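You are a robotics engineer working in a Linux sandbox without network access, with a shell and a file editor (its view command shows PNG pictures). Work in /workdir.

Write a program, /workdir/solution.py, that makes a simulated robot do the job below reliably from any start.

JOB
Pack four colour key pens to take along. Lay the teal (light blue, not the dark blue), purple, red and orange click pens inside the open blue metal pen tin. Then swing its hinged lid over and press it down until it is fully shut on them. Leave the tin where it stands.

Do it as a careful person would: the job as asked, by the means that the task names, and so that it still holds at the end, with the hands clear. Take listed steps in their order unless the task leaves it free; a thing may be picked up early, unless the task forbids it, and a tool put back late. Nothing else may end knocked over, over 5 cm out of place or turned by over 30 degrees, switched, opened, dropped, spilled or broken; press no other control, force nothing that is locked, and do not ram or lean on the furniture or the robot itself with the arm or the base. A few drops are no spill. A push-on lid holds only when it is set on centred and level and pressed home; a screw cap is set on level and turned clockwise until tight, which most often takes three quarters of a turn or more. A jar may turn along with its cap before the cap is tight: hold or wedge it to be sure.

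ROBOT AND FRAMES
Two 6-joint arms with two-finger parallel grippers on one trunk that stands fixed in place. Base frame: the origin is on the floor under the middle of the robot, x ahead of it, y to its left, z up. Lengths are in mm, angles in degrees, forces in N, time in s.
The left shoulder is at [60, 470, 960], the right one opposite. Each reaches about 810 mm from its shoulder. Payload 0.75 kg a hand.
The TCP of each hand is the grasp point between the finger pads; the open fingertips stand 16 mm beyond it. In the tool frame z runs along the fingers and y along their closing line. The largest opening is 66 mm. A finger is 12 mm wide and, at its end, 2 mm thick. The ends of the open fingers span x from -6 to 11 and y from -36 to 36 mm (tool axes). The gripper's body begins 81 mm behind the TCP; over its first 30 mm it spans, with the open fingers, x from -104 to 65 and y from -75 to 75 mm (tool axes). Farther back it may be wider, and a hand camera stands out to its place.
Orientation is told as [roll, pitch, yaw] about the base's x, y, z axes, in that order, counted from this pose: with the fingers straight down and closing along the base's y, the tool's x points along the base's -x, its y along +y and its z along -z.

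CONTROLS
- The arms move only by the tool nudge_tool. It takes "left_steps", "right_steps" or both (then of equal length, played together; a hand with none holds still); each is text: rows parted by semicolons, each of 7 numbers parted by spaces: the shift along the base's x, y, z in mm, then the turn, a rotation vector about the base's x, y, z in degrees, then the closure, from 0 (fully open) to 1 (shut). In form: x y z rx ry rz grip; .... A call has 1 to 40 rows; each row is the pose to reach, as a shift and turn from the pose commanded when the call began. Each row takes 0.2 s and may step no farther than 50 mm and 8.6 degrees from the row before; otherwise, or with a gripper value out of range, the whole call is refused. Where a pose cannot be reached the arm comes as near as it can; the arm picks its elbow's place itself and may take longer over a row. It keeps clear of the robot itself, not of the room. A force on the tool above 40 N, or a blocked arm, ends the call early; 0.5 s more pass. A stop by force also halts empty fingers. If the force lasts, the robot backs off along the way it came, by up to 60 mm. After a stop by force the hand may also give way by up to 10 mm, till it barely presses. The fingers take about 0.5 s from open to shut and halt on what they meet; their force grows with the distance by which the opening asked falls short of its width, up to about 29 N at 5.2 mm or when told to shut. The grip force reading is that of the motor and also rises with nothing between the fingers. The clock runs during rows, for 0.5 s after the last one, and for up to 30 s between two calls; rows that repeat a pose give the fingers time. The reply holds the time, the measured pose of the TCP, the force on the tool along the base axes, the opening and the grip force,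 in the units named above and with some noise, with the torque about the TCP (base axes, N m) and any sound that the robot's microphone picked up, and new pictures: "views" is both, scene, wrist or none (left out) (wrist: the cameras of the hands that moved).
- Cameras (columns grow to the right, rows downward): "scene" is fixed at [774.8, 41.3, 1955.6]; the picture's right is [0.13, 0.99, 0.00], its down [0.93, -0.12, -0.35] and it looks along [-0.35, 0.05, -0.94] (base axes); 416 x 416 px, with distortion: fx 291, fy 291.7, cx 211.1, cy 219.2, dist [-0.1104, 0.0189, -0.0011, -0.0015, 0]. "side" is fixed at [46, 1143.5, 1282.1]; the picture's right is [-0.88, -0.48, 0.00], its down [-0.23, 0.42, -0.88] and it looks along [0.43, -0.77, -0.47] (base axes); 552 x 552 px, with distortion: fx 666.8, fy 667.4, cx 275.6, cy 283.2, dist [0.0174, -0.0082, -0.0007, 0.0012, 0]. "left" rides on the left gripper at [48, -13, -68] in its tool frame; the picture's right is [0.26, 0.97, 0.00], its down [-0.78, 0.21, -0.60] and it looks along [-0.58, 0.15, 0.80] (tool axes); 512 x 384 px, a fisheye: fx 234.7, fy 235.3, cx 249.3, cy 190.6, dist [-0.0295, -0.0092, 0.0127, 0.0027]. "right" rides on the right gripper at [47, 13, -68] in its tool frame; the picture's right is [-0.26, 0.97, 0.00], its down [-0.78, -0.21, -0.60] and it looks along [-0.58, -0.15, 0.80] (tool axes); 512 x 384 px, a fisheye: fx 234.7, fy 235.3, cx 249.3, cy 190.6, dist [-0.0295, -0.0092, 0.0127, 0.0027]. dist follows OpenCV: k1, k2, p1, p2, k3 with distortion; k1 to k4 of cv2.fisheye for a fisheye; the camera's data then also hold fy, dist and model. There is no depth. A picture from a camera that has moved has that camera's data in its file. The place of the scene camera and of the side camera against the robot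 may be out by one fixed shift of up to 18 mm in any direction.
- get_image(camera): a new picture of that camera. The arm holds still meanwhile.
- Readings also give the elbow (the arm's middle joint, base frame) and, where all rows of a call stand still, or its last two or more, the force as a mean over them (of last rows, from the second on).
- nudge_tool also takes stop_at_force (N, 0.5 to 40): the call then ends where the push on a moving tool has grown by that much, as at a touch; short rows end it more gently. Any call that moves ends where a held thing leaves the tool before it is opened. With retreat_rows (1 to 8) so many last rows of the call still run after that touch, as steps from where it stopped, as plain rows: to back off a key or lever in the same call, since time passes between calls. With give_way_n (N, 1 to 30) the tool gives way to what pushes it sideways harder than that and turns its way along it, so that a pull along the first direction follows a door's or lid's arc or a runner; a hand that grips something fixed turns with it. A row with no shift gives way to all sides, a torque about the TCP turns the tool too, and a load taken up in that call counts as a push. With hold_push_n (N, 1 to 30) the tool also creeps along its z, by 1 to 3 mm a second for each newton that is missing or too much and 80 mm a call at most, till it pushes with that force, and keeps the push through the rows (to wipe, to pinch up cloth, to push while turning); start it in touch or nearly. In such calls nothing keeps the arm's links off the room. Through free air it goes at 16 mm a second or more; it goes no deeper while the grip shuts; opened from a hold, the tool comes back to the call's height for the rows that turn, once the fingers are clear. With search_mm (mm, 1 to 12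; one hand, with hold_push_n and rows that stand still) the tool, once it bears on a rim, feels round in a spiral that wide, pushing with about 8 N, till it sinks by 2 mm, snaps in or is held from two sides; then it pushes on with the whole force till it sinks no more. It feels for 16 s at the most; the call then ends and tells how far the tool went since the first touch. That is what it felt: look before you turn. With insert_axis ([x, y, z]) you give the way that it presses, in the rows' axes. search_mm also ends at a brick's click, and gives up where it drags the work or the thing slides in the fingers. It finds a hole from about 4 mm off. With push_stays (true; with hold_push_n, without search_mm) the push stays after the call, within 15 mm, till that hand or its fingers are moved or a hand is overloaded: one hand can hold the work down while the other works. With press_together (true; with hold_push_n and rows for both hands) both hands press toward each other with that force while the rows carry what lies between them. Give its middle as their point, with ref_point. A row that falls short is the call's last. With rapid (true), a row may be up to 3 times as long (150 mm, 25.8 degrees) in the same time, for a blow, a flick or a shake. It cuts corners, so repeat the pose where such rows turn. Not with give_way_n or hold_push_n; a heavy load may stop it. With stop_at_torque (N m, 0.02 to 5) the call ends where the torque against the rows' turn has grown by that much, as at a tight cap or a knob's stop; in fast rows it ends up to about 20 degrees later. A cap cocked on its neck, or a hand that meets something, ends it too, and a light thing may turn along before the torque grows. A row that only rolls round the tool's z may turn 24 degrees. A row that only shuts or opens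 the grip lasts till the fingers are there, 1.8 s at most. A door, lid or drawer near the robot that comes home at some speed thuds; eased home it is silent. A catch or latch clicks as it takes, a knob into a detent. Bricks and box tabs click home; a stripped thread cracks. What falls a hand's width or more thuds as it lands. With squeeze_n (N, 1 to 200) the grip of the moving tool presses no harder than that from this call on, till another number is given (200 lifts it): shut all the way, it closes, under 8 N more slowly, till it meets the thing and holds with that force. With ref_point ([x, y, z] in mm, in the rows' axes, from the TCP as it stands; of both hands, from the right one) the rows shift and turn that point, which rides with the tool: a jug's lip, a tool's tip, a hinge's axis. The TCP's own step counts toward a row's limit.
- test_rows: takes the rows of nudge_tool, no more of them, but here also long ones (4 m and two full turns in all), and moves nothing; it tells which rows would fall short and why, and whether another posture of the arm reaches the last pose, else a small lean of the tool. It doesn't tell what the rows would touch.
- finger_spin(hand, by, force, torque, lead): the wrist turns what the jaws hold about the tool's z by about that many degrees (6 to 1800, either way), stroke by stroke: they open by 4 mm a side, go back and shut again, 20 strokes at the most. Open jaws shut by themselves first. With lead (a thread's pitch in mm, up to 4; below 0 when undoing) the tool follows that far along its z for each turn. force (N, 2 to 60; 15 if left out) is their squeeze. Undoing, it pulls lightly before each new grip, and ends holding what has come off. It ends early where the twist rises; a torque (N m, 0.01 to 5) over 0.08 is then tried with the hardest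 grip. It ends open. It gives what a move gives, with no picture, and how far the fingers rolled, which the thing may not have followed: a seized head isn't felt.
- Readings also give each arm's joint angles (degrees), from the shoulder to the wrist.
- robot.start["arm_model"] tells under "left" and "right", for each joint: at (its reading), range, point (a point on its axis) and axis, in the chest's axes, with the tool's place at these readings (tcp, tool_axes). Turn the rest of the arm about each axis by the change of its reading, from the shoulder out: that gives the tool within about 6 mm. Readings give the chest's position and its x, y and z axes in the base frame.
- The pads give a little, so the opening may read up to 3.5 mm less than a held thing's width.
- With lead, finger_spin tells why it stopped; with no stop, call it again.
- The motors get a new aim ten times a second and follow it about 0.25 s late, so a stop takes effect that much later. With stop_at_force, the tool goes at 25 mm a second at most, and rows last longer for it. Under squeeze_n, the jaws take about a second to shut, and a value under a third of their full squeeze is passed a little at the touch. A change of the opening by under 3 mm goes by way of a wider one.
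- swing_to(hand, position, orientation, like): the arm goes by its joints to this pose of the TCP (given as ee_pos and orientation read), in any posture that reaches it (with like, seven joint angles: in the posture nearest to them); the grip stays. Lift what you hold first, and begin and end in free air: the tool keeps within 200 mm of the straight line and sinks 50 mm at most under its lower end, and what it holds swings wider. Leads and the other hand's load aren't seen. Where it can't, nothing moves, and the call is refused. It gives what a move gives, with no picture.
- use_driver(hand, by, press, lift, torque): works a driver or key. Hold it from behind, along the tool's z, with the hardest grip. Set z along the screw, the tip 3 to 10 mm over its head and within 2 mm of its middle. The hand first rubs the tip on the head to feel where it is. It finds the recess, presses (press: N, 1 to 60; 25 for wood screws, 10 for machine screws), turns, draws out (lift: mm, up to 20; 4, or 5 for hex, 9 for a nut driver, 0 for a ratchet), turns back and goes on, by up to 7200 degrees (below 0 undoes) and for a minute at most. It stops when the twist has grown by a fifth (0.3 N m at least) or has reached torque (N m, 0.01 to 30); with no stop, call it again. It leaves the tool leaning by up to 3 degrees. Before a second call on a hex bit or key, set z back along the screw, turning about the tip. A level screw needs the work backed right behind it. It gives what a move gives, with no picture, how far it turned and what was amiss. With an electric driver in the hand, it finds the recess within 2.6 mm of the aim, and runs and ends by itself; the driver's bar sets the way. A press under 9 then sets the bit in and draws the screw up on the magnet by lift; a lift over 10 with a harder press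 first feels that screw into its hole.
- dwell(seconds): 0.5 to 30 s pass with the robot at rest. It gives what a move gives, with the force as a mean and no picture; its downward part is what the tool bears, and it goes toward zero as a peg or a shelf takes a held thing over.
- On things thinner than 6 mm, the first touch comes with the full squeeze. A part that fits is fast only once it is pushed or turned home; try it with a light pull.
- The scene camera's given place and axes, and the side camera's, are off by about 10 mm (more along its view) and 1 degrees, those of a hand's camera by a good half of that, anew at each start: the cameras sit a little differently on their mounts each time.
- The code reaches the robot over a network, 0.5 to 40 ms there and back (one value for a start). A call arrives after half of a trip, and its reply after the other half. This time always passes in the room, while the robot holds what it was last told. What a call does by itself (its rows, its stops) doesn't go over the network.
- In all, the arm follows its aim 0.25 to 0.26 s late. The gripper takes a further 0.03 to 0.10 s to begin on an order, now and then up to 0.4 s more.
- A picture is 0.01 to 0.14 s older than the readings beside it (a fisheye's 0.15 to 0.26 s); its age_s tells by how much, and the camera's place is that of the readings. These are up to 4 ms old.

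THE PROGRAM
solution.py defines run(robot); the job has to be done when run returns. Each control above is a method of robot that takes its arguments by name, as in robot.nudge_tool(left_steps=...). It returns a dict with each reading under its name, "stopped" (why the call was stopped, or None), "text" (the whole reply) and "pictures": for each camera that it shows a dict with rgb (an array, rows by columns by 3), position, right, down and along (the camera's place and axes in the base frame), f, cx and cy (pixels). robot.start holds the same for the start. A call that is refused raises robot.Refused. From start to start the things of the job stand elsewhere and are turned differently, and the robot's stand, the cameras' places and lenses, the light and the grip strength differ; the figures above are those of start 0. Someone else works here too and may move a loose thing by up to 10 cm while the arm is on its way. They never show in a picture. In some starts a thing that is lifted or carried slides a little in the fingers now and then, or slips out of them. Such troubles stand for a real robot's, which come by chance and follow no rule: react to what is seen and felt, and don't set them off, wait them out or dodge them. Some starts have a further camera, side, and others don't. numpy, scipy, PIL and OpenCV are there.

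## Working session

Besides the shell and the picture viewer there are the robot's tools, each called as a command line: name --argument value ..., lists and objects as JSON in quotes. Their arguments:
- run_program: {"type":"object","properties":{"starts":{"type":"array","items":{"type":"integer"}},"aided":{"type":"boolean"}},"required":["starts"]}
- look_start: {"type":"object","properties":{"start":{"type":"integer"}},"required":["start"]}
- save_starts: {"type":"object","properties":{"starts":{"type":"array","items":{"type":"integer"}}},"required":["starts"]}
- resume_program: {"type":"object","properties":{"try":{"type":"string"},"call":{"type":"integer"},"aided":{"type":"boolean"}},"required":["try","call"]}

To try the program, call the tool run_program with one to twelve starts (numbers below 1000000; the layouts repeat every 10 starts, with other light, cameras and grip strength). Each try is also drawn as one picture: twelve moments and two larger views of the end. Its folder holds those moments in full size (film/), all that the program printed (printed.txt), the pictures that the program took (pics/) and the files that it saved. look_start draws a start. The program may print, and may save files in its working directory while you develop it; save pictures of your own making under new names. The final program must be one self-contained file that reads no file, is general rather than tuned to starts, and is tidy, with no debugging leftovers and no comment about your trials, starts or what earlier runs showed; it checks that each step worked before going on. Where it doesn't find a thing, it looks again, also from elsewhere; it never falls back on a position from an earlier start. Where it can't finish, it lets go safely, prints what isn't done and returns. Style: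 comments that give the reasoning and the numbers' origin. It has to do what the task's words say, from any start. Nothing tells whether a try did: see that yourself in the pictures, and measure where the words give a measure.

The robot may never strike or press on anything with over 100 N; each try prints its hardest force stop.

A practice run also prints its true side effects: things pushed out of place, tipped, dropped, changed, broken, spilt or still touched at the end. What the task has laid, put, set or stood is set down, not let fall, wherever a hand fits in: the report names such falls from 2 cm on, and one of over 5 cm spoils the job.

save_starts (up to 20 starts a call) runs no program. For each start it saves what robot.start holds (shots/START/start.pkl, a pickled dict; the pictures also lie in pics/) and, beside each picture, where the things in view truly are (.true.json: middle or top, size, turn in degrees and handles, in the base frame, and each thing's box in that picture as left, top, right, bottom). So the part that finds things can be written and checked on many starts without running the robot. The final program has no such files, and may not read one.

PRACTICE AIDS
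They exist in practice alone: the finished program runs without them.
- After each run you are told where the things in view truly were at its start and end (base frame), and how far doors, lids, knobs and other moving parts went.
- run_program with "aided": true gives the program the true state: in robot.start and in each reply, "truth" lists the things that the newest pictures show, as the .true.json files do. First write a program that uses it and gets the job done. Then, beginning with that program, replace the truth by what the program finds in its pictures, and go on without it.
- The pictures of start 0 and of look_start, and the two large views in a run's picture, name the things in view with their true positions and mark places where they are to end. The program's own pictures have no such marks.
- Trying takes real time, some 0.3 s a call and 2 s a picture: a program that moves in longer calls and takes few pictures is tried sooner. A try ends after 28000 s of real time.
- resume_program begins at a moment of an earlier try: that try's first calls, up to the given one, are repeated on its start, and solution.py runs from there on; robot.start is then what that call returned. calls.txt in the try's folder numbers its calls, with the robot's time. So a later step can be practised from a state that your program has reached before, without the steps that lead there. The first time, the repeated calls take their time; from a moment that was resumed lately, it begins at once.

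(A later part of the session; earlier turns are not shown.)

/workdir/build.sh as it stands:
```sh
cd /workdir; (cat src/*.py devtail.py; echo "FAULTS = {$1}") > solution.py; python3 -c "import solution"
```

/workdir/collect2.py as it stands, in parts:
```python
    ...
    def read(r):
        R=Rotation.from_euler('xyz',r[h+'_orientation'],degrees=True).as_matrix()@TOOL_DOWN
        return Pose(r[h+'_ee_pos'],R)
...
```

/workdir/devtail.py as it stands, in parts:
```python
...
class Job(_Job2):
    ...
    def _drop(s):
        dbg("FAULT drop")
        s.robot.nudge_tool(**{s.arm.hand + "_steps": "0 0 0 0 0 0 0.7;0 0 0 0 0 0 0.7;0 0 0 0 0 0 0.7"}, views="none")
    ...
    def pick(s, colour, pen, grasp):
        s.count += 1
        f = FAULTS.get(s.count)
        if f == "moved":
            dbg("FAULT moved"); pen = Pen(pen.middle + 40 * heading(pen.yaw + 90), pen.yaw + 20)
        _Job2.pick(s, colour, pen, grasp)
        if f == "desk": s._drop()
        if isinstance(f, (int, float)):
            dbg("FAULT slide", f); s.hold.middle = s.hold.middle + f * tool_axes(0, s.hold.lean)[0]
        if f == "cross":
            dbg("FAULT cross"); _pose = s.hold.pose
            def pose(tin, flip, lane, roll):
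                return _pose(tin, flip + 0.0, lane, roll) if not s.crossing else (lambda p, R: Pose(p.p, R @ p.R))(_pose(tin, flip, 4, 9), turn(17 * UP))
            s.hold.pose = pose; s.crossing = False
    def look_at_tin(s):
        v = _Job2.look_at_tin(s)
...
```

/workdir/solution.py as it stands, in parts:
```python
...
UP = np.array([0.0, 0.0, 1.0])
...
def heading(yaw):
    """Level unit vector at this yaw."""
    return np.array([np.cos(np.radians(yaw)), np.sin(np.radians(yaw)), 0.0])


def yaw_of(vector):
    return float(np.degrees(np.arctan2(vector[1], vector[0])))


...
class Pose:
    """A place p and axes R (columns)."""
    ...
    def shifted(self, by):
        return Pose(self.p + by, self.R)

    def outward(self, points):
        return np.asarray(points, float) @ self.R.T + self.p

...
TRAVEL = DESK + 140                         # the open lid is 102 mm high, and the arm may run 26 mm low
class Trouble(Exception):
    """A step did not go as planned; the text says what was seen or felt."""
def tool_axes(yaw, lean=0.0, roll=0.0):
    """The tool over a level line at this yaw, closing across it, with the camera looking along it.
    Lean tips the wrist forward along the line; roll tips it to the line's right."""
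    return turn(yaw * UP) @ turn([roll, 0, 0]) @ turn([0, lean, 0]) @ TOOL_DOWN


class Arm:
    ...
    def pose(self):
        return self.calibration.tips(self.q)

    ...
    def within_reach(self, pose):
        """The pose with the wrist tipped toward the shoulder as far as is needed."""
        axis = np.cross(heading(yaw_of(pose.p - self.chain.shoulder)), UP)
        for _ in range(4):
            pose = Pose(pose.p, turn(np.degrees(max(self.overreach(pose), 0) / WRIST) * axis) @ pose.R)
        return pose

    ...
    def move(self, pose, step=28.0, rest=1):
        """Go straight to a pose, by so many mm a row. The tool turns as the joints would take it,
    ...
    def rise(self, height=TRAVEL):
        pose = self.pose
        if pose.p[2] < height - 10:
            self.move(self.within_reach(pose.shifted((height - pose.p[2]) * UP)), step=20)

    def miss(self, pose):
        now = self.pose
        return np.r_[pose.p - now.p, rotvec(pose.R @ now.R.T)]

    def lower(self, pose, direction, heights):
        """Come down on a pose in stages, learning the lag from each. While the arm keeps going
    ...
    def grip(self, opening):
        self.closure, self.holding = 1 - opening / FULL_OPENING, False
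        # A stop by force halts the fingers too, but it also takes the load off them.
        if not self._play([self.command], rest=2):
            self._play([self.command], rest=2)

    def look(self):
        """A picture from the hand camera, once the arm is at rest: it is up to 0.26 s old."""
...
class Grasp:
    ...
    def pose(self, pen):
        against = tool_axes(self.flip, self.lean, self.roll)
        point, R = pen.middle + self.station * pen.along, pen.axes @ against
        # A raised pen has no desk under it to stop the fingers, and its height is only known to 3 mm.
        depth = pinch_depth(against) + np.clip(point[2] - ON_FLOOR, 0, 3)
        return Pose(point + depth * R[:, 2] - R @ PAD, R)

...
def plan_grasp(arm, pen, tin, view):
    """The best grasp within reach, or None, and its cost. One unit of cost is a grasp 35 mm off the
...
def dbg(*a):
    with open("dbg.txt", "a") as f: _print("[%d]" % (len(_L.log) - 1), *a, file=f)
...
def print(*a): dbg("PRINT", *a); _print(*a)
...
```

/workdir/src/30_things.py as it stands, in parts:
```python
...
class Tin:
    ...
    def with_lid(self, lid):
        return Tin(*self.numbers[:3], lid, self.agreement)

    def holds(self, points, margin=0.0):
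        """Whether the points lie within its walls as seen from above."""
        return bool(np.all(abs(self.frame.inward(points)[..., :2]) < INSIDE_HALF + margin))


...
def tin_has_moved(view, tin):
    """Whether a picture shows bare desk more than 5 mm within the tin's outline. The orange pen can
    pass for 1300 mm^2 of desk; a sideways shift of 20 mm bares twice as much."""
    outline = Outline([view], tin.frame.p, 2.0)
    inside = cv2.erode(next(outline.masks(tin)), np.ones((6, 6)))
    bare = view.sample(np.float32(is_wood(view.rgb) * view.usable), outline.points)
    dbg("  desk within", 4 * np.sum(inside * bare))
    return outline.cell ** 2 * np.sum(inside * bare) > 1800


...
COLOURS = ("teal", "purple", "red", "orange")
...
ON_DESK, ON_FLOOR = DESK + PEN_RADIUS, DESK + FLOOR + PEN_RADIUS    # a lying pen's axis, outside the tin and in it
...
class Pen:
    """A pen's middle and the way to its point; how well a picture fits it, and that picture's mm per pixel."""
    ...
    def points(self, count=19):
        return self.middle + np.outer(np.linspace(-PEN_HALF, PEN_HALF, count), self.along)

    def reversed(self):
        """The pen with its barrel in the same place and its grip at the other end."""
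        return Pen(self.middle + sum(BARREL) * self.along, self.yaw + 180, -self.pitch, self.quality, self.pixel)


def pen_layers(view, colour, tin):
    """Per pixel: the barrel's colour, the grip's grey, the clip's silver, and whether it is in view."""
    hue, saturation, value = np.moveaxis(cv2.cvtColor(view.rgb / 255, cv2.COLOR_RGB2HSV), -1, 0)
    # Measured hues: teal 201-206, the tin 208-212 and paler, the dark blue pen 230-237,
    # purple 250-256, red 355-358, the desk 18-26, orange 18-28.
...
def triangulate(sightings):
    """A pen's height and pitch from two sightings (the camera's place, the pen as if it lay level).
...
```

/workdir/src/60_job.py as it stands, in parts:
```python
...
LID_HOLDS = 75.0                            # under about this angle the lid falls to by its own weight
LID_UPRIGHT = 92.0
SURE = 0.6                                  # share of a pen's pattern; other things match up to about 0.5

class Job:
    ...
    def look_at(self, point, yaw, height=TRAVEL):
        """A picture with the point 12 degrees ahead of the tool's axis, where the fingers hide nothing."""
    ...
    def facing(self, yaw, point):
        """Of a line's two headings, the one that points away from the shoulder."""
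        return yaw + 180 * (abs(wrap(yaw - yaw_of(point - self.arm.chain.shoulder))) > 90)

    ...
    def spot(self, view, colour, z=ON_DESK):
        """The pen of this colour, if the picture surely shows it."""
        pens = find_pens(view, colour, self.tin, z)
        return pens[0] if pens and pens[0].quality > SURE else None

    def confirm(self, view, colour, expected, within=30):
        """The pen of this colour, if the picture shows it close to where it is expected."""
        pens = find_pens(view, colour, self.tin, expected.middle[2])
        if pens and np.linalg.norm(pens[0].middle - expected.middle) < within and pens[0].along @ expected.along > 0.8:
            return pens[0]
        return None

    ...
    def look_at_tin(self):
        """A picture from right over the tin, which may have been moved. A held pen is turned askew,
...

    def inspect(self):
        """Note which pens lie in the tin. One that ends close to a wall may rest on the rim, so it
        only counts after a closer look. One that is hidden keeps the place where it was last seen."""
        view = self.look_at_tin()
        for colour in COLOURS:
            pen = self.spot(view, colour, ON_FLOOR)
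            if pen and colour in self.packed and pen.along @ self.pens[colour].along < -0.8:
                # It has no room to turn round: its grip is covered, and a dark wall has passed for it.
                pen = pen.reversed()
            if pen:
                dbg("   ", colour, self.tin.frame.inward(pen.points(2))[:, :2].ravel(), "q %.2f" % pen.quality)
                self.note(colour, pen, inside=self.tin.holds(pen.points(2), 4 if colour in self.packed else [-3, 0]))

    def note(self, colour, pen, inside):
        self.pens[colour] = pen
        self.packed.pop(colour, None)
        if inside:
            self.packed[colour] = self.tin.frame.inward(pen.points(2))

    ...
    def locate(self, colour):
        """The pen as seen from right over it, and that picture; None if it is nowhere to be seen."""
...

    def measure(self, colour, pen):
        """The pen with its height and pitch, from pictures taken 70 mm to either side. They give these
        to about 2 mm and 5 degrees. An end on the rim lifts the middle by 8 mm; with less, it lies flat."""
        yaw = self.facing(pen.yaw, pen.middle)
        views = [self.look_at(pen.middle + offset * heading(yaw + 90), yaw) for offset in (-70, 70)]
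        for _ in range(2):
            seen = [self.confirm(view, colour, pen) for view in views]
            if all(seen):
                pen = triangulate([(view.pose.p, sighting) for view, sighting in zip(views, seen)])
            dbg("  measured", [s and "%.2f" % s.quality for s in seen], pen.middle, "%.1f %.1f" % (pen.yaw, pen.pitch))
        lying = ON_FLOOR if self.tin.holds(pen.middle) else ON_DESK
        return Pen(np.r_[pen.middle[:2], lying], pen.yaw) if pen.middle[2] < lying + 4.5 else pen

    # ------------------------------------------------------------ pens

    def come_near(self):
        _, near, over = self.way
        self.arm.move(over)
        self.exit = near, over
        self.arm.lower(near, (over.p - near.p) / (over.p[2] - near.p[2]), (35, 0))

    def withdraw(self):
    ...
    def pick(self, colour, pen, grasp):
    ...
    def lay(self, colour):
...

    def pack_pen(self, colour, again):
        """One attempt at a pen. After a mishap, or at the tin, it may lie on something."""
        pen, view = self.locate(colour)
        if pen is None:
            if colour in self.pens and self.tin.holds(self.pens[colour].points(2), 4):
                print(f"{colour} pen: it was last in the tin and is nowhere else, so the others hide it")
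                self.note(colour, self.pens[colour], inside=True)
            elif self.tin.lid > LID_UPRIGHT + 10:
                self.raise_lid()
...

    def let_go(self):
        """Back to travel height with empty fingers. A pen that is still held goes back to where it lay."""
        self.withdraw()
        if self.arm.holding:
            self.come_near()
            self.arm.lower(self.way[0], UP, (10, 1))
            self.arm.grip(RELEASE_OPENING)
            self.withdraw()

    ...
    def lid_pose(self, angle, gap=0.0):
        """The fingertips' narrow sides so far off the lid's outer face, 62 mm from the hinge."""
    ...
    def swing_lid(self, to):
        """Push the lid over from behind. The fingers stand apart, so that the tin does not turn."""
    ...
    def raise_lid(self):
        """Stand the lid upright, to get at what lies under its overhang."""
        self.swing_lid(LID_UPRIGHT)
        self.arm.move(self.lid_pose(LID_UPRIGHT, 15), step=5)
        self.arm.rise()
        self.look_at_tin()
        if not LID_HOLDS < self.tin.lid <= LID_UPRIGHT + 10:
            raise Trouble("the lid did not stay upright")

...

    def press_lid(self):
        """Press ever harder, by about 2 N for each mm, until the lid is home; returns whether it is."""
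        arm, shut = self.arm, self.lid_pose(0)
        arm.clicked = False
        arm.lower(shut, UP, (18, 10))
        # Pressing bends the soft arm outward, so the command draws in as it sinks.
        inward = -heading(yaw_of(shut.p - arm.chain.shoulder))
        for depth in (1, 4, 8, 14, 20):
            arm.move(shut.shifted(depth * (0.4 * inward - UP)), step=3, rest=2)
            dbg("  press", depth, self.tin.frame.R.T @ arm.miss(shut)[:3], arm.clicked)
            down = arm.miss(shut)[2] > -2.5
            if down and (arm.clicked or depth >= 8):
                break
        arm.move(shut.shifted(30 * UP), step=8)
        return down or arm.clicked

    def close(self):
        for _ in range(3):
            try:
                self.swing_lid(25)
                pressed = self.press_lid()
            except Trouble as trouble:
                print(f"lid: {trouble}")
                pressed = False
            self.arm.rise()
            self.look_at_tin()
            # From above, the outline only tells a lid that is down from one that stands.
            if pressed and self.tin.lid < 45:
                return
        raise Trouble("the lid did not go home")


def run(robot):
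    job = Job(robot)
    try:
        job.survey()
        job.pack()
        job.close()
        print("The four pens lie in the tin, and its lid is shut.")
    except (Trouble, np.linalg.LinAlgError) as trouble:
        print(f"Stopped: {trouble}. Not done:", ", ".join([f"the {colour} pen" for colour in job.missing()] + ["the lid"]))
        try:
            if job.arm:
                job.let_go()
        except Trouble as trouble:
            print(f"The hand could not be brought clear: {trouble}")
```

```bash
cd /workdir && python3 - <<'EOF'
p='src/30_things.py';s=open(p).read()
s=s.replace('''self.yaw + 180, -self.pitch, self.quality, self.pixel)
''','''self.yaw + 180, -self.pitch, self.quality, self.pixel)

    def crosses(self, other):
        """Whether one may lie on the other: seen from above, their thick parts overlap by a third."""
        first, second = (pen.points(100)[10:-10, :2] for pen in (self, other))
        return np.linalg.norm(first[:, None] - second, axis=-1).min() < 6.5
''')
s=s.replace('''The orange pen can
    pass for 1300 mm^2 of desk; a sideways shift of 20 mm bares twice as much."""''','''Stray pixels come
    to 200 mm^2; a shift of 20 mm bares 1000 or more."""''')
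s=s.replace("np.sum(inside * bare) > 1800","np.sum(inside * bare) > 700")
open(p,'w').write(s)

p='src/60_job.py';s=open(p).read()
a=s.index('    def inspect(self):');b=s.index('    def note(self')
s=s[:a]+'''    def inspect(self):
        """Note which pens lie in the tin. One that ends close to a wall may rest on the rim, and one
        across an earlier one would keep the lid from shutting: these only count after a closer look.
        One that is hidden keeps the place where it was last seen."""
        view, earlier, seen = self.look_at_tin(), list(self.packed), {}
        for colour in COLOURS:
            pen = self.spot(view, colour, ON_FLOOR)
            if pen:
                # A packed pen has no room to turn round; if its grip is covered, a dark wall can pass for it.
                turned = colour in earlier and pen.along @ self.pens[colour].along < -0.8
                seen[colour] = self.pens[colour] = pen.reversed() if turned else pen
        for colour, pen in seen.items():
            crossing = any(pen.crosses(self.pens[other]) for other in earlier if other != colour)
            dbg("   ", colour, self.tin.frame.inward(pen.points(2))[:, :2].ravel(), "q %.2f" % pen.quality, "crossing" * crossing)
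            self.note(colour, pen, inside=self.tin.holds(pen.points(2), [-3, 0]) and not crossing)

'''+s[b:]
a=s.index('    def measure(self');b=s.index('    # ------------------------------------------------------------ pens')
s=s[:a]+'''    def measure(self, colour, pen, view):
        """The pen with its height and pitch, to about 2 mm and 5 degrees, from two more pictures 70 mm to
        either side of the given one. An end on the rim lifts its middle by 8 mm; with less, it lies flat."""
        yaw = self.facing(pen.yaw, pen.middle)
        left, right = (self.look_at(pen.middle + offset * heading(yaw + 90), yaw) for offset in (70, -70))
        # The second round looks for the pattern at the scale that the first has found.
        for _ in range(2):
            seen = [(each.pose.p, self.confirm(each, colour, pen)) for each in (left, view, right)]
            seen = [sighting for sighting in seen if sighting[1]]
            if len(seen) > 1:
                pen = triangulate([seen[0], seen[-1]])
            dbg("  measured", ["%.2f" % s[1].quality for s in seen], pen.middle, "%.1f %.1f" % (pen.yaw, pen.pitch))
        lying = ON_FLOOR if self.tin.holds(pen.middle) else ON_DESK
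        return Pen(np.r_[pen.middle[:2], lying], pen.yaw) if pen.middle[2] < lying + 4.5 else pen

'''+s[b:]
a=s.index('    def pack_pen(self');b=s.index('    def let_go(self')
s=s[:a]+'''    def pack_pen(self, colour, attempt):
        """One attempt at a pen. It ends early if the pen turns out to lie in the tin as it should."""
        pen, view = self.locate(colour)
        if pen is None:
            if colour in self.pens and self.tin.holds(self.pens[colour].points(2), 4):
                print(f"{colour} pen: it was last in the tin and is nowhere else, so it is taken as hidden there")
                return self.note(colour, self.pens[colour], inside=True)
            if self.tin.lid < LID_LEANS:
                raise Trouble("the pen was not found")
            self.raise_lid()
            return self.pack_pen(colour, attempt)
        if tin_has_moved(view, self.tin):
            self.look_at_tin()
        # At the tin, or after a mishap, it may lie on something.
        if attempt > 0 or any(self.tin.holds(point, 5) for point in pen.points()):
            pen = self.measure(colour, pen, view)
        # If it keeps ending on top of the others, it stays there: the tin is just deep enough for two.
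        flat = pen.middle[2] <= ON_FLOOR
        self.note(colour, pen, inside=self.tin.holds(pen.points(2), 4 if flat else -2) and (flat or attempt > 2))
        if colour in self.packed:
            return None
        grasp, cost = plan_grasp(self.arm, pen, self.tin, view)
        dbg(colour, pen.middle, "q %.2f" % pen.quality, grasp and list(vars(grasp).values()), "cost %.1f" % cost)
        # A cost of 9 means about 7 mm of room, little more than the hand's and the lid's errors together.
        if cost > 9 and self.tin.lid > LID_LEANS:
            if plan_grasp(self.arm, pen, self.tin.with_lid(LID_UPRIGHT), view)[1] < cost - 3:
                self.raise_lid()
                return self.pack_pen(colour, attempt)
        if grasp is None:
            raise Trouble("no grasp reaches the pen")
        self.pick(colour, pen, grasp)
        return self.lay(colour)

    def missing(self):
        return [colour for colour in COLOURS if colour not in self.packed]

    def pack(self):
        """The pens in their listed order. One that fails three times waits for the others, and gets three more."""
        attempts = dict.fromkeys(COLOURS, 0)
        self.inspect()
        while self.missing():
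            if self.tin.lid < LID_HOLDS:
                raise Trouble("the lid has fallen to")
            colour = min(self.missing(), key=lambda colour: attempts[colour] // 3)
            if attempts[colour] > 6:
                raise Trouble("all attempts were in vain")
            try:
                self.pack_pen(colour, attempts[colour])
            except Trouble as trouble:
                print(f"{colour} pen: {trouble}")
                self.let_go()
            if colour not in self.packed:
                attempts[colour] += 1
                self.inspect()

'''+s[b:]
s=s.replace('''LID_UPRIGHT = 92.0
''','''LID_UPRIGHT, LID_LEANS = 92.0, 103.0        # upright, and halfway from there to fully open
''')
s=s.replace("if not LID_HOLDS < self.tin.lid <= LID_UPRIGHT + 10:","if not LID_HOLDS < self.tin.lid < LID_LEANS:")
a=s.index('    def press_lid(self');b=s.index('def run(robot)')
s=s[:a]+'''    def press_lid(self):
        """Press ever harder, by about 2 N for each mm, until the catch clicks. If the fingers then
        still stand higher than a shut lid, one more step follows."""
        arm, shut = self.arm, self.lid_pose(0)
        arm.lower(shut, UP, (18, 10))
        # Pressing bends the soft arm outward, so the command draws in as it sinks.
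        inward = -heading(yaw_of(shut.p - arm.chain.shoulder))
        for depth in (1, 4, 8, 14, 20):
            caught = arm.clicked
            arm.move(shut.shifted(depth * (0.4 * inward - UP)), step=3, rest=2)
            dbg("  press", depth, self.tin.frame.R.T @ arm.miss(shut)[:3], arm.clicked)
            if caught or (arm.clicked and arm.miss(shut)[2] > -2.5):
                break
        arm.move(shut.shifted(30 * UP), step=8)

    def close(self):
        for _ in range(3):
            self.arm.clicked = False
            try:
                self.swing_lid(25)
                self.press_lid()
            except Trouble as trouble:
                print(f"lid: {trouble}")
            self.arm.rise()
            self.look_at_tin()
            # The outline gives the lid's angle to some degrees only, so the click has to tell the rest.
            if self.arm.clicked and self.tin.lid < 15:
                return
        raise Trouble("the lid's catch was not heard to take")


'''+s[b:]
open(p,'w').write(s)
EOF
sh build.sh "2:'tinmoved', 4:'cross'" && tail -1 solution.py
```

```text
FAULTS = {2:'tinmoved', 4:'cross'}
```

run_program --starts '[234,238,239,231]' --aided true

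```text
start 234: the program ran to its end; ended at 376 s after 227 calls; force stops 0; side effects: none; picture: runs/025_start234/film.png
truly, at the start (base frame, mm): teal click pen middle [699.0, -451.0, 765.0], turned -117.0 degrees; pen tin top [421.0, -562.0, 764.0], turned 126.0 degrees; purple click pen middle [415.0, -861.0, 765.0], turned -172.0 degrees; orange click pen middle [236.0, -674.0, 765.0], turned 20.0 degrees; red click pen middle [614.0, -584.0, 765.0], turned 19.0 degrees; pen tin lid middle [375.0, -595.0, 821.0], turned to 115.0 degrees (shut 0.0, open 115.0); pen tin middle [421.0, -562.0, 772.0], turned 126.0 degrees; orange pen clip middle [194.0, -689.0, 772.0], turned to -0.0 degrees (shut 0.0, open 9.0); orange pen button middle [176.0, -696.0, 765.0], slid to -0.0 (shut 0.0, open 8.0)
truly, at the end (base frame, mm): teal click pen middle [399.0, -580.0, 769.0], turned -54.0 degrees; pen tin top [421.0, -562.0, 764.0], turned 126.0 degrees; purple click pen middle [412.0, -562.0, 769.0], turned 125.0 degrees; orange click pen middle [426.0, -560.0, 769.0], turned -55.0 degrees; red click pen middle [435.0, -555.0, 769.0], turned -55.0 degrees; pen tin lid middle [422.0, -561.0, 786.0], turned to -0.0 degrees (shut 0.0, open 115.0); pen tin middle [421.0, -562.0, 772.0], turned 126.0 degrees; purple pen clip middle [442.0, -595.0, 766.0], turned to -0.0 degrees (shut 0.0, open 9.0); orange pen clip middle [396.0, -527.0, 774.0], turned to -0.0 degrees (shut 0.0, open 9.0); orange pen button middle [389.0, -508.0, 769.0], slid to -0.0 (shut 0.0, open 8.0); lime green click pen middle [545.0, -733.0, 765.0], turned -124.0 degrees; blue pen clip middle [579.0, -701.0, 769.0], turned to -0.0 degrees (shut 0.0, open 9.0);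 blue click pen middle [557.0, -741.0, 765.0], turned -127.0 degrees; green pen clip middle [702.0, -689.0, 769.0], turned to -0.0 degrees (shut 0.0, open 9.0); brown click pen middle [719.0, -719.0, 765.0], turned -43.0 degrees; green click pen middle [740.0, -713.0, 765.0], turned -41.0 degrees
truly, parts that move: pen tin lid turns from 0 (shut) to 115 (open) degrees: 115 at the start, -0 to 115 on the way, -0 at the end; orange pen clip turns from 0 (shut) to 9 (open) degrees: -0 at the start, -0 to -0 on the way, -0 at the end; orange pen button slides from 0 (shut) to 8 (open) mm: -0 at the start, -0 to -0 on the way, -0 at the end; blue pen clip turns from 0 (shut) to 9 (open) degrees: -0 at the start, -0 to -0 on the way, -0 at the end; purple pen clip turns from 0 (shut) to 9 (open) degrees: -0 at the start, -0 to -0 on the way, -0 at the end; green pen clip turns from 0 (shut) to 9 (open) degrees: -0 at the start, -0 to -0 on the way, -0 at the end; red pen clip turns from 0 (shut) to 9 (open) degrees: -0 at the start, -0 to -0 on the way, -0 at the end; tabbed bible pages turns from 0 (shut) to 180 (open) degrees: -0 at the start, -0 to -0 on the way, -0 at the end
purple pen: the tin was no longer where it had been seen; coming in again
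The four pens lie in the tin, and its lid is shut.
real 753 s cpu 54 s calls 228

start 238: the program ran to its end; ended at 381 s after 224 calls; force stops 0; side effects: none; picture: runs/025_start238/film.png
truly, at the start (base frame, mm): teal click pen middle [395.0, 751.0, 765.0], turned 126.0 degrees; pen tin top [462.0, 544.0, 764.0], turned -139.0 degrees; purple click pen middle [695.0, 463.0, 765.0], turned -31.0 degrees; orange click pen middle [681.0, 364.0, 765.0], turned 104.0 degrees; red click pen middle [289.0, 717.0, 765.0], turned 120.0 degrees; pen tin lid middle [499.0, 502.0, 821.0], turned to 115.0 degrees (shut 0.0, open 115.0); pen tin middle [462.0, 544.0, 772.0], turned -139.0 degrees; red pen button middle [321.0, 661.0, 765.0], slid to -0.0 (shut 0.0, open 8.0); red pen clip middle [311.0, 678.0, 772.0], turned to -0.0 degrees (shut 0.0, open 9.0); purple pen button middle [640.0, 495.0, 765.0], slid to -0.0 (shut 0.0, open 8.0); teal pen button middle [433.0, 700.0, 765.0], slid to -0.0 (shut 0.0, open 8.0); teal pen clip middle [422.0, 715.0, 772.0], turned to -0.0 degrees (shut 0.0, open 9.0); purple pen clip middle [657.0, 486.0, 772.0], turned to -0.0 degrees (shut 0.0, open 9.0)
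truly, at the end (base frame, mm): teal click pen middle [479.0, 528.0, 769.0], turned 37.0 degrees; pen tin top [461.0, 544.0, 764.0], turned -138.0 degrees; purple click pen middle [468.0, 536.0, 769.0], turned 33.0 degrees; orange click pen middle [447.0, 565.0, 771.0], turned 40.0 degrees; red click pen middle [458.0, 555.0, 769.0], turned 36.0 degrees; pen tin lid middle [460.0, 545.0, 786.0], turned to -0.0 degrees (shut 0.0, open 115.0); orange pen clip middle [409.0, 541.0, 777.0], turned to -0.0 degrees (shut 0.0, open 9.0); pen tin middle [461.0, 544.0, 772.0], turned -138.0 degrees; red pen clip middle [418.0, 535.0, 766.0], turned to -0.0 degrees (shut 0.0, open 9.0); purple pen clip middle [427.0, 517.0, 766.0], turned to -0.0 degrees (shut 0.0, open 9.0); teal pen clip middle [439.0, 507.0, 767.0], turned to -0.0 degrees (shut 0.0, open 9.0); red pen button middle [406.0, 518.0, 769.0], slid to -0.0 (shut 0.0, open 8.0); purple pen button middle [414.0, 501.0, 769.0], slid to -0.0 (shut 0.0, open 8.0); teal pen button middle [428.0, 490.0, 769.0], slid to -0.0 (shut 0.0, open 8.0); lime green pen button middle [539.0, 722.0, 765.0], slid to -0.0 (shut 0.0, open 8.0); lime green click pen middle [592.0, 686.0, 765.0], turned -34.0 degrees
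truly, parts that move: pen tin lid turns from 0 (shut) to 115 (open) degrees: 115 at the start, -0 to 115 on the way, -0 at the end; red pen button slides from 0 (shut) to 8 (open) mm: -0 at the start, -0 to -0 on the way, -0 at the end; red pen clip turns from 0 (shut) to 9 (open) degrees: -0 at the start, -0 to -0 on the way, -0 at the end; purple pen button slides from 0 (shut) to 8 (open) mm: -0 at the start, -0 to -0 on the way, -0 at the end; teal pen button slides from 0 (shut) to 8 (open) mm: -0 at the start, -0 to -0 on the way, -0 at the end; teal pen clip turns from 0 (shut) to 9 (open) degrees: -0 at the start, -0 to -0 on the way, -0 at the end; purple pen clip turns from 0 (shut) to 9 (open) degrees: -0 at the start, -0 to -0 on the way, -0 at the end; lime green pen button slides from 0 (shut) to 8 (open) mm: -0 at the start, -0 to -0 on the way, -0 at the end
purple pen: the tin was no longer where it had been seen; coming in again
The four pens lie in the tin, and its lid is shut.
real 752 s cpu 52 s calls 225

start 239: the program ran to its end; ended at 402 s after 230 calls; force stops 0; side effects: none; picture: runs/025_start239/film.png
truly, at the start (base frame, mm): teal click pen middle [709.0, -536.0, 765.0], turned -157.0 degrees; pen tin top [495.0, -636.0, 764.0], turned 45.0 degrees; purple click pen middle [315.0, -774.0, 765.0], turned 43.0 degrees; orange click pen middle [369.0, -862.0, 765.0], turned 26.0 degrees; red click pen middle [503.0, -496.0, 765.0], turned 53.0 degrees; pen tin lid middle [455.0, -597.0, 821.0], turned to 115.0 degrees (shut 0.0, open 115.0); red pen clip middle [476.0, -532.0, 772.0], turned to -0.0 degrees (shut 0.0, open 9.0); red pen button middle [464.0, -548.0, 765.0], slid to -0.0 (shut 0.0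, open 8.0); pen tin middle [495.0, -636.0, 772.0], turned 45.0 degrees
truly, at the end (base frame, mm): teal click pen middle [476.0, -616.0, 769.0], turned 45.0 degrees; pen tin top [496.0, -637.0, 764.0], turned 45.0 degrees; purple click pen middle [481.0, -633.0, 769.0], turned -133.0 degrees; orange click pen middle [504.0, -652.0, 769.0], turned -139.0 degrees; red click pen middle [496.0, -641.0, 769.0], turned -137.0 degrees; pen tin lid middle [497.0, -638.0, 786.0], turned to -0.0 degrees (shut 0.0, open 115.0); pen tin middle [496.0, -637.0, 772.0], turned 45.0 degrees; orange pen clip middle [542.0, -628.0, 766.0], turned to -0.0 degrees (shut 0.0, open 9.0); red pen clip middle [533.0, -615.0, 766.0], turned to -0.0 degrees (shut 0.0, open 9.0); orange pen button middle [553.0, -611.0, 769.0], slid to -0.0 (shut 0.0, open 8.0); purple pen clip middle [516.0, -605.0, 766.0], turned to -0.0 degrees (shut 0.0, open 9.0); red pen button middle [543.0, -597.0, 769.0], slid to -0.0 (shut 0.0, open 8.0); purple pen button middle [525.0, -586.0, 769.0], slid to -0.0 (shut 0.0, open 8.0); blue pen clip middle [579.0, -701.0, 769.0], turned to -0.0 degrees (shut 0.0, open 9.0); lime green pen clip middle [576.0, -700.0, 765.0], turned to -0.0 degrees (shut 0.0, open 9.0); lime green click pen middle [545.0, -733.0, 765.0], turned -124.0 degrees
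truly, parts that move: pen tin lid turns from 0 (shut) to 115 (open) degrees: 115 at the start, -0 to 115 on the way, -0 at the end; red pen clip turns from 0 (shut) to 9 (open) degrees: -0 at the start, -0 to -0 on the way, -0 at the end; red pen button slides from 0 (shut) to 8 (open) mm: -0 at the start, -0 to -0 on the way, -0 at the end; blue pen clip turns from 0 (shut) to 9 (open) degrees: -0 at the start, -0 to -0 on the way, -0 at the end; lime green pen clip turns from 0 (shut) to 9 (open) degrees: -0 at the start, -0 to -0 on the way, -0 at the end; brown pen button slides from 0 (shut) to 8 (open) mm: -0 at the start, -0 to -0 on the way, -0 at the end; purple pen clip turns from 0 (shut) to 9 (open) degrees: -0 at the start, -0 to -0 on the way, -0 at the end; green pen clip turns from 0 (shut) to 9 (open) degrees: -0 at the start, -0 to -0 on the way, -0 at the end
purple pen: the tin was no longer where it had been seen; coming in again
The four pens lie in the tin, and its lid is shut.
real 810 s cpu 54 s calls 231

start 231: the program ran to its end; ended at 378 s after 227 calls; force stops 0; side effects: none; picture: runs/025_start231/film.png
truly, at the start (base frame, mm): teal click pen middle [695.0, -461.0, 765.0], turned -62.0 degrees; pen tin top [506.0, -575.0, 764.0], turned 144.0 degrees; purple click pen middle [439.0, -823.0, 765.0], turned -167.0 degrees; orange click pen middle [362.0, -612.0, 765.0], turned 2.0 degrees; red click pen middle [578.0, -400.0, 765.0], turned 67.0 degrees; pen tin lid middle [472.0, -620.0, 821.0], turned to 115.0 degrees (shut 0.0, open 115.0); orange pen clip middle [317.0, -613.0, 772.0], turned to -0.0 degrees (shut 0.0, open 9.0); orange pen button middle [298.0, -613.0, 765.0], slid to -0.0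 (shut 0.0, open 8.0); red pen clip middle [561.0, -441.0, 772.0], turned to -0.0 degrees (shut 0.0, open 9.0); pen tin middle [506.0, -575.0, 772.0], turned 144.0 degrees
truly, at the end (base frame, mm): teal click pen middle [487.0, -590.0, 769.0], turned 142.0 degrees; pen tin top [508.0, -572.0, 764.0], turned 144.0 degrees; purple click pen middle [497.0, -585.0, 769.0], turned 141.0 degrees; orange click pen middle [523.0, -552.0, 769.0], turned -37.0 degrees; red click pen middle [515.0, -570.0, 769.0], turned -39.0 degrees; pen tin lid middle [508.0, -570.0, 786.0], turned to -0.0 degrees (shut 0.0, open 115.0); teal pen clip middle [522.0, -618.0, 776.0], turned to -0.0 degrees (shut 0.0, open 9.0); pen tin middle [508.0, -572.0, 772.0], turned 144.0 degrees; purple pen clip middle [536.0, -607.0, 766.0], turned to -0.0 degrees (shut 0.0, open 9.0); red pen clip middle [485.0, -536.0, 766.0], turned to -0.0 degrees (shut 0.0, open 9.0); orange pen clip middle [492.0, -520.0, 766.0], turned to -0.0 degrees (shut 0.0, open 9.0); orange pen button middle [472.0, -514.0, 769.0], slid to -0.0 (shut 0.0, open 8.0); blue pen clip middle [579.0, -701.0, 769.0], turned to -0.0 degrees (shut 0.0, open 9.0); lime green pen clip middle [576.0, -700.0, 765.0], turned to -0.0 degrees (shut 0.0, open 9.0); lime green click pen middle [545.0, -733.0, 765.0], turned -124.0 degrees; blue click pen middle [557.0, -741.0, 765.0], turned -127.0 degrees
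truly, parts that move: pen tin lid turns from 0 (shut) to 115 (open) degrees: 115 at the start, -0 to 115 on the way, -0 at the end; orange pen clip turns from 0 (shut) to 9 (open) degrees: -0 at the start, -0 to -0 on the way, -0 at the end; orange pen button slides from 0 (shut) to 8 (open) mm: -0 at the start, -0 to -0 on the way, -0 at the end; red pen clip turns from 0 (shut) to 9 (open) degrees: -0 at the start, -0 to -0 on the way, -0 at the end; blue pen clip turns from 0 (shut) to 9 (open) degrees: -0 at the start, -0 to -0 on the way, -0 at the end; purple pen clip turns from 0 (shut) to 9 (open) degrees: -0 at the start, -0 to -0 on the way, -0 at the end; green pen clip turns from 0 (shut) to 9 (open) degrees: -0 at the start, -0 to -0 on the way, -0 at the end; teal pen clip turns from 0 (shut) to 9 (open) degrees: -0 at the start, -0 to -0 on the way, -0 at the end
purple pen: the tin was no longer where it had been seen; coming in again
The four pens lie in the tin, and its lid is shut.
real 757 s cpu 53 s calls 228
```

```bash
cd /workdir; for s in 234 238 239 231; do echo == $s; grep -A100 "FAULT cross" runs/025_start$s/dbg.txt | grep -v "  tin \[\|desk within\|PRINT\|sound" | cut -c1-130; done
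```

```text
== 234
[148] FAULT cross
[151]   lane -10 0 (-20, 20) room 1.0
[161]   down [ 3.8  3.4 -4.9]
[167]     teal [ 73.7  31.6 -71.2  28.2] q 0.98 
[167]     red [ 74.3  -0.5 -70.6   6.3] q 0.62 
[167]     orange [ 66.3  22.5 -72.9 -18.1] q 0.97 crossing
[179]   measured ['0.91', '0.96', '0.93'] [ 415.7 -560.8  777.8] -34.9 7.1
[179]   measured ['0.99', '1.00', '1.00'] [ 414.2 -559.6  777.8] -34.9 7.1
[179] orange [ 414.2 -559.6  777.8] q 1.00 [13, 0, 7, -4, 14.0, 0.0] cost 5.4
[184]   near [ 1.  -0.8 -0. ] -2.1 q 0.97
[188]   shut 8.8 [ 1.4 -1.2  0. ]
[193]   lane -10 6 (-15, 17) room 1.0
[203]   down [ 0.1  1.4 -3.3]
[209]     teal [ 73.5  29.5 -71.5  29.5] q 1.00 
[209]     purple [-70.8   9.2  74.1   5.9] q 0.99 
[209]     red [ 72.5 -16.1 -72.5 -12.5] q 1.00 
[209]     orange [ 73.3  -6.4 -71.6  -1.9] q 0.99 
[222]   press 1 [ 3.3  3.4 -1.2] True
== 238
[146] FAULT cross
[149]   lane -20 0 (-20, 20) room 7.7
[158]   down [ 2.6 -1.4 -7.9]
[164]     teal [ 72.1  20.4 -72.5  31. ] q 0.74 
[164]     purple [ 75.4   0.2 -68.1  21.5] q 0.71 
[164]     red [ 73.1 -17.4 -71.3  -3.7] q 0.89 
[164]     orange [-70.8 -16.6  67.2  28.2] q 0.94 crossing
[176]   measured ['0.79', '0.91', '0.91'] [468.4 536.3 779.4] -120.6 1.1
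[176]   measured ['0.75', '0.99', '0.99'] [469.6 538.3 779.4] -120.8 1.1
[176] orange [469.6 538.3 779.4] q 1.00 [-7, 0, -7, 8, 14.0, 0.0] cost 5.8
[182]   near [-1.4 -3.4  0. ] -0.3 q 1.00
[185]   shut 8.5 [ 1.3 -0.2 -1.3]
[190]   lane -16 0 (-16, 17) room 10.6
[200]   down [ 0.6 -1.3 -4. ]
[206]     teal [ 70.9  19.9 -73.6  31.9] q 0.99 
[206]     purple [ 73.8  -0.6 -69.6  21.4] q 0.99 
[206]     red [ 69.  -17.4 -75.4  -4. ] q 1.00 
[206]     orange [ 70.4 -26.3 -74.6 -22.1] q 0.99 
[219]   press 1 [1.4 0.4 0.5] True
== 239
[150] FAULT cross
[153]   lane -14 0 (-20, 20) room 1.4
[163]   down [ 1.2 -0.2 -5.2]
[169]     teal [-74.1  30.6  70.9  29. ] q 0.97 
[169]     red [ 74.9  -2.6 -70.1  -5.4] q 0.68 
[169]     orange [-68.1 -20.2  67.3  31.6] q 0.94 crossing
[181]   measured ['0.91', '0.91', '0.91'] [ 489.8 -628.   780.2] 66.3 -2.0
[181]   measured ['1.00', '1.00', '1.00'] [ 489.1 -629.7  780.1] 66.3 -2.0
[181] orange [ 489.1 -629.7  780.1] q 1.00 [-7, 180, 7, -8, 14.0, 0.0] cost 5.0
[187]   near [-0.4 -2.3  0. ] -0.2 q 0.99
[190]   shut 8.7 [-0.1 -0.4 -0.8]
[195]   lane -15 3 (-15, 17) room 2.2
[205]   down [-1.2  1.4 -4.7]
[211]     teal [-73.9  30.5  71.1  28.8] q 0.97 
[211]     purple [ 69.4  17.2 -75.5  10.1] q 1.00 
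[211]     red [ 74.3  -5.9 -70.6  -0.5] q 1.00 
[211]     orange [ 71.3 -22.7 -73.2 -11.2] q 1.00 
[224]   press 1 [-0.8  4.3 -2.6] True
[225]   press 4 [-0.8  4.8 -0.7] True
== 231
[148] FAULT cross
[151]   lane -15 0 (-20, 20) room 1.5
[161]   down [-0.   0.1 -4.3]
[167]     teal [-69.9  20.   74.8  30.2] q 0.64 
[167]     red [ 70.5   0.5 -74.2  -9.8] q 0.88 
[167]     orange [ 70.9  27.3 -69.1 -10.2] q 0.97 crossing
[179]   measured ['0.90', '0.93', '0.82'] [ 493.4 -585.9  779.6] -24.1 7.9
[179]   measured ['1.00', '1.00', '0.88'] [ 492.3 -585.4  779.6] -24.1 7.9
[179] orange [ 492.3 -585.4  779.6] q 1.00 [33, 0, 7, -4, 14.0, 0.0] cost 4.2
[184]   near [0.2 0.5 0. ] -0.8 q 0.75
[188]   shut 8.9 [-0.1  1.8  0.4]
[193]   lane -15 3 (-15, 17) room 4.7
[202]   down [-0.2  1.  -1.4]
[208]     teal [-69.9  27.1  75.1  29.6] q 0.66 
[208]     purple [-75.4  19.3  69.5  13.9] q 0.99 
[208]     red [ 70.7  -4.2 -74.2   2.2] q 1.00 
[208]     orange [ 74.4 -12.7 -70.5 -16.8] q 0.93 
[221]   press 1 [ 5.7  2.6 -4.2] True
[222]   press 4 [ 5.3  2.3 -0.9] True
```

```bash
cd /workdir && python3 - <<'EOF'
p='devtail.py';s=open(p).read()
s=s.replace('''        if f == "desk": s._drop()
''','''        if f == "desk": s._drop()
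        if isinstance(f, tuple):
            dbg("FAULT put", f); x, y, yaw, z = f; arm = s.arm
            R = tool_axes(s.facing(s.tin.yaw + yaw, s.tin.frame.p), s.hold.lean)
            pose = arm.within_reach(Pose(s.tin.frame.outward([x, y, z]) - R @ s.hold.middle, R))
            arm.move(arm.within_reach(pose.shifted((TRAVEL - pose.p[2]) * UP))); arm.lower(pose, UP, (50, 25, 10, 0))
            arm.grip(13); arm.move(pose.shifted(30 * UP), step=6); arm.rise()
            raise Trouble("FAULT put")
''')
open(p,'w').write(s)
EOF
sh build.sh "1:(0,-25,50,33), 3:(10,-46,0,22), 5:(-20,-15,-25,33)" && tail -1 solution.py
```

```text
FAULTS = {1:(0,-25,50,33), 3:(10,-46,0,22), 5:(-20,-15,-25,33)}
```

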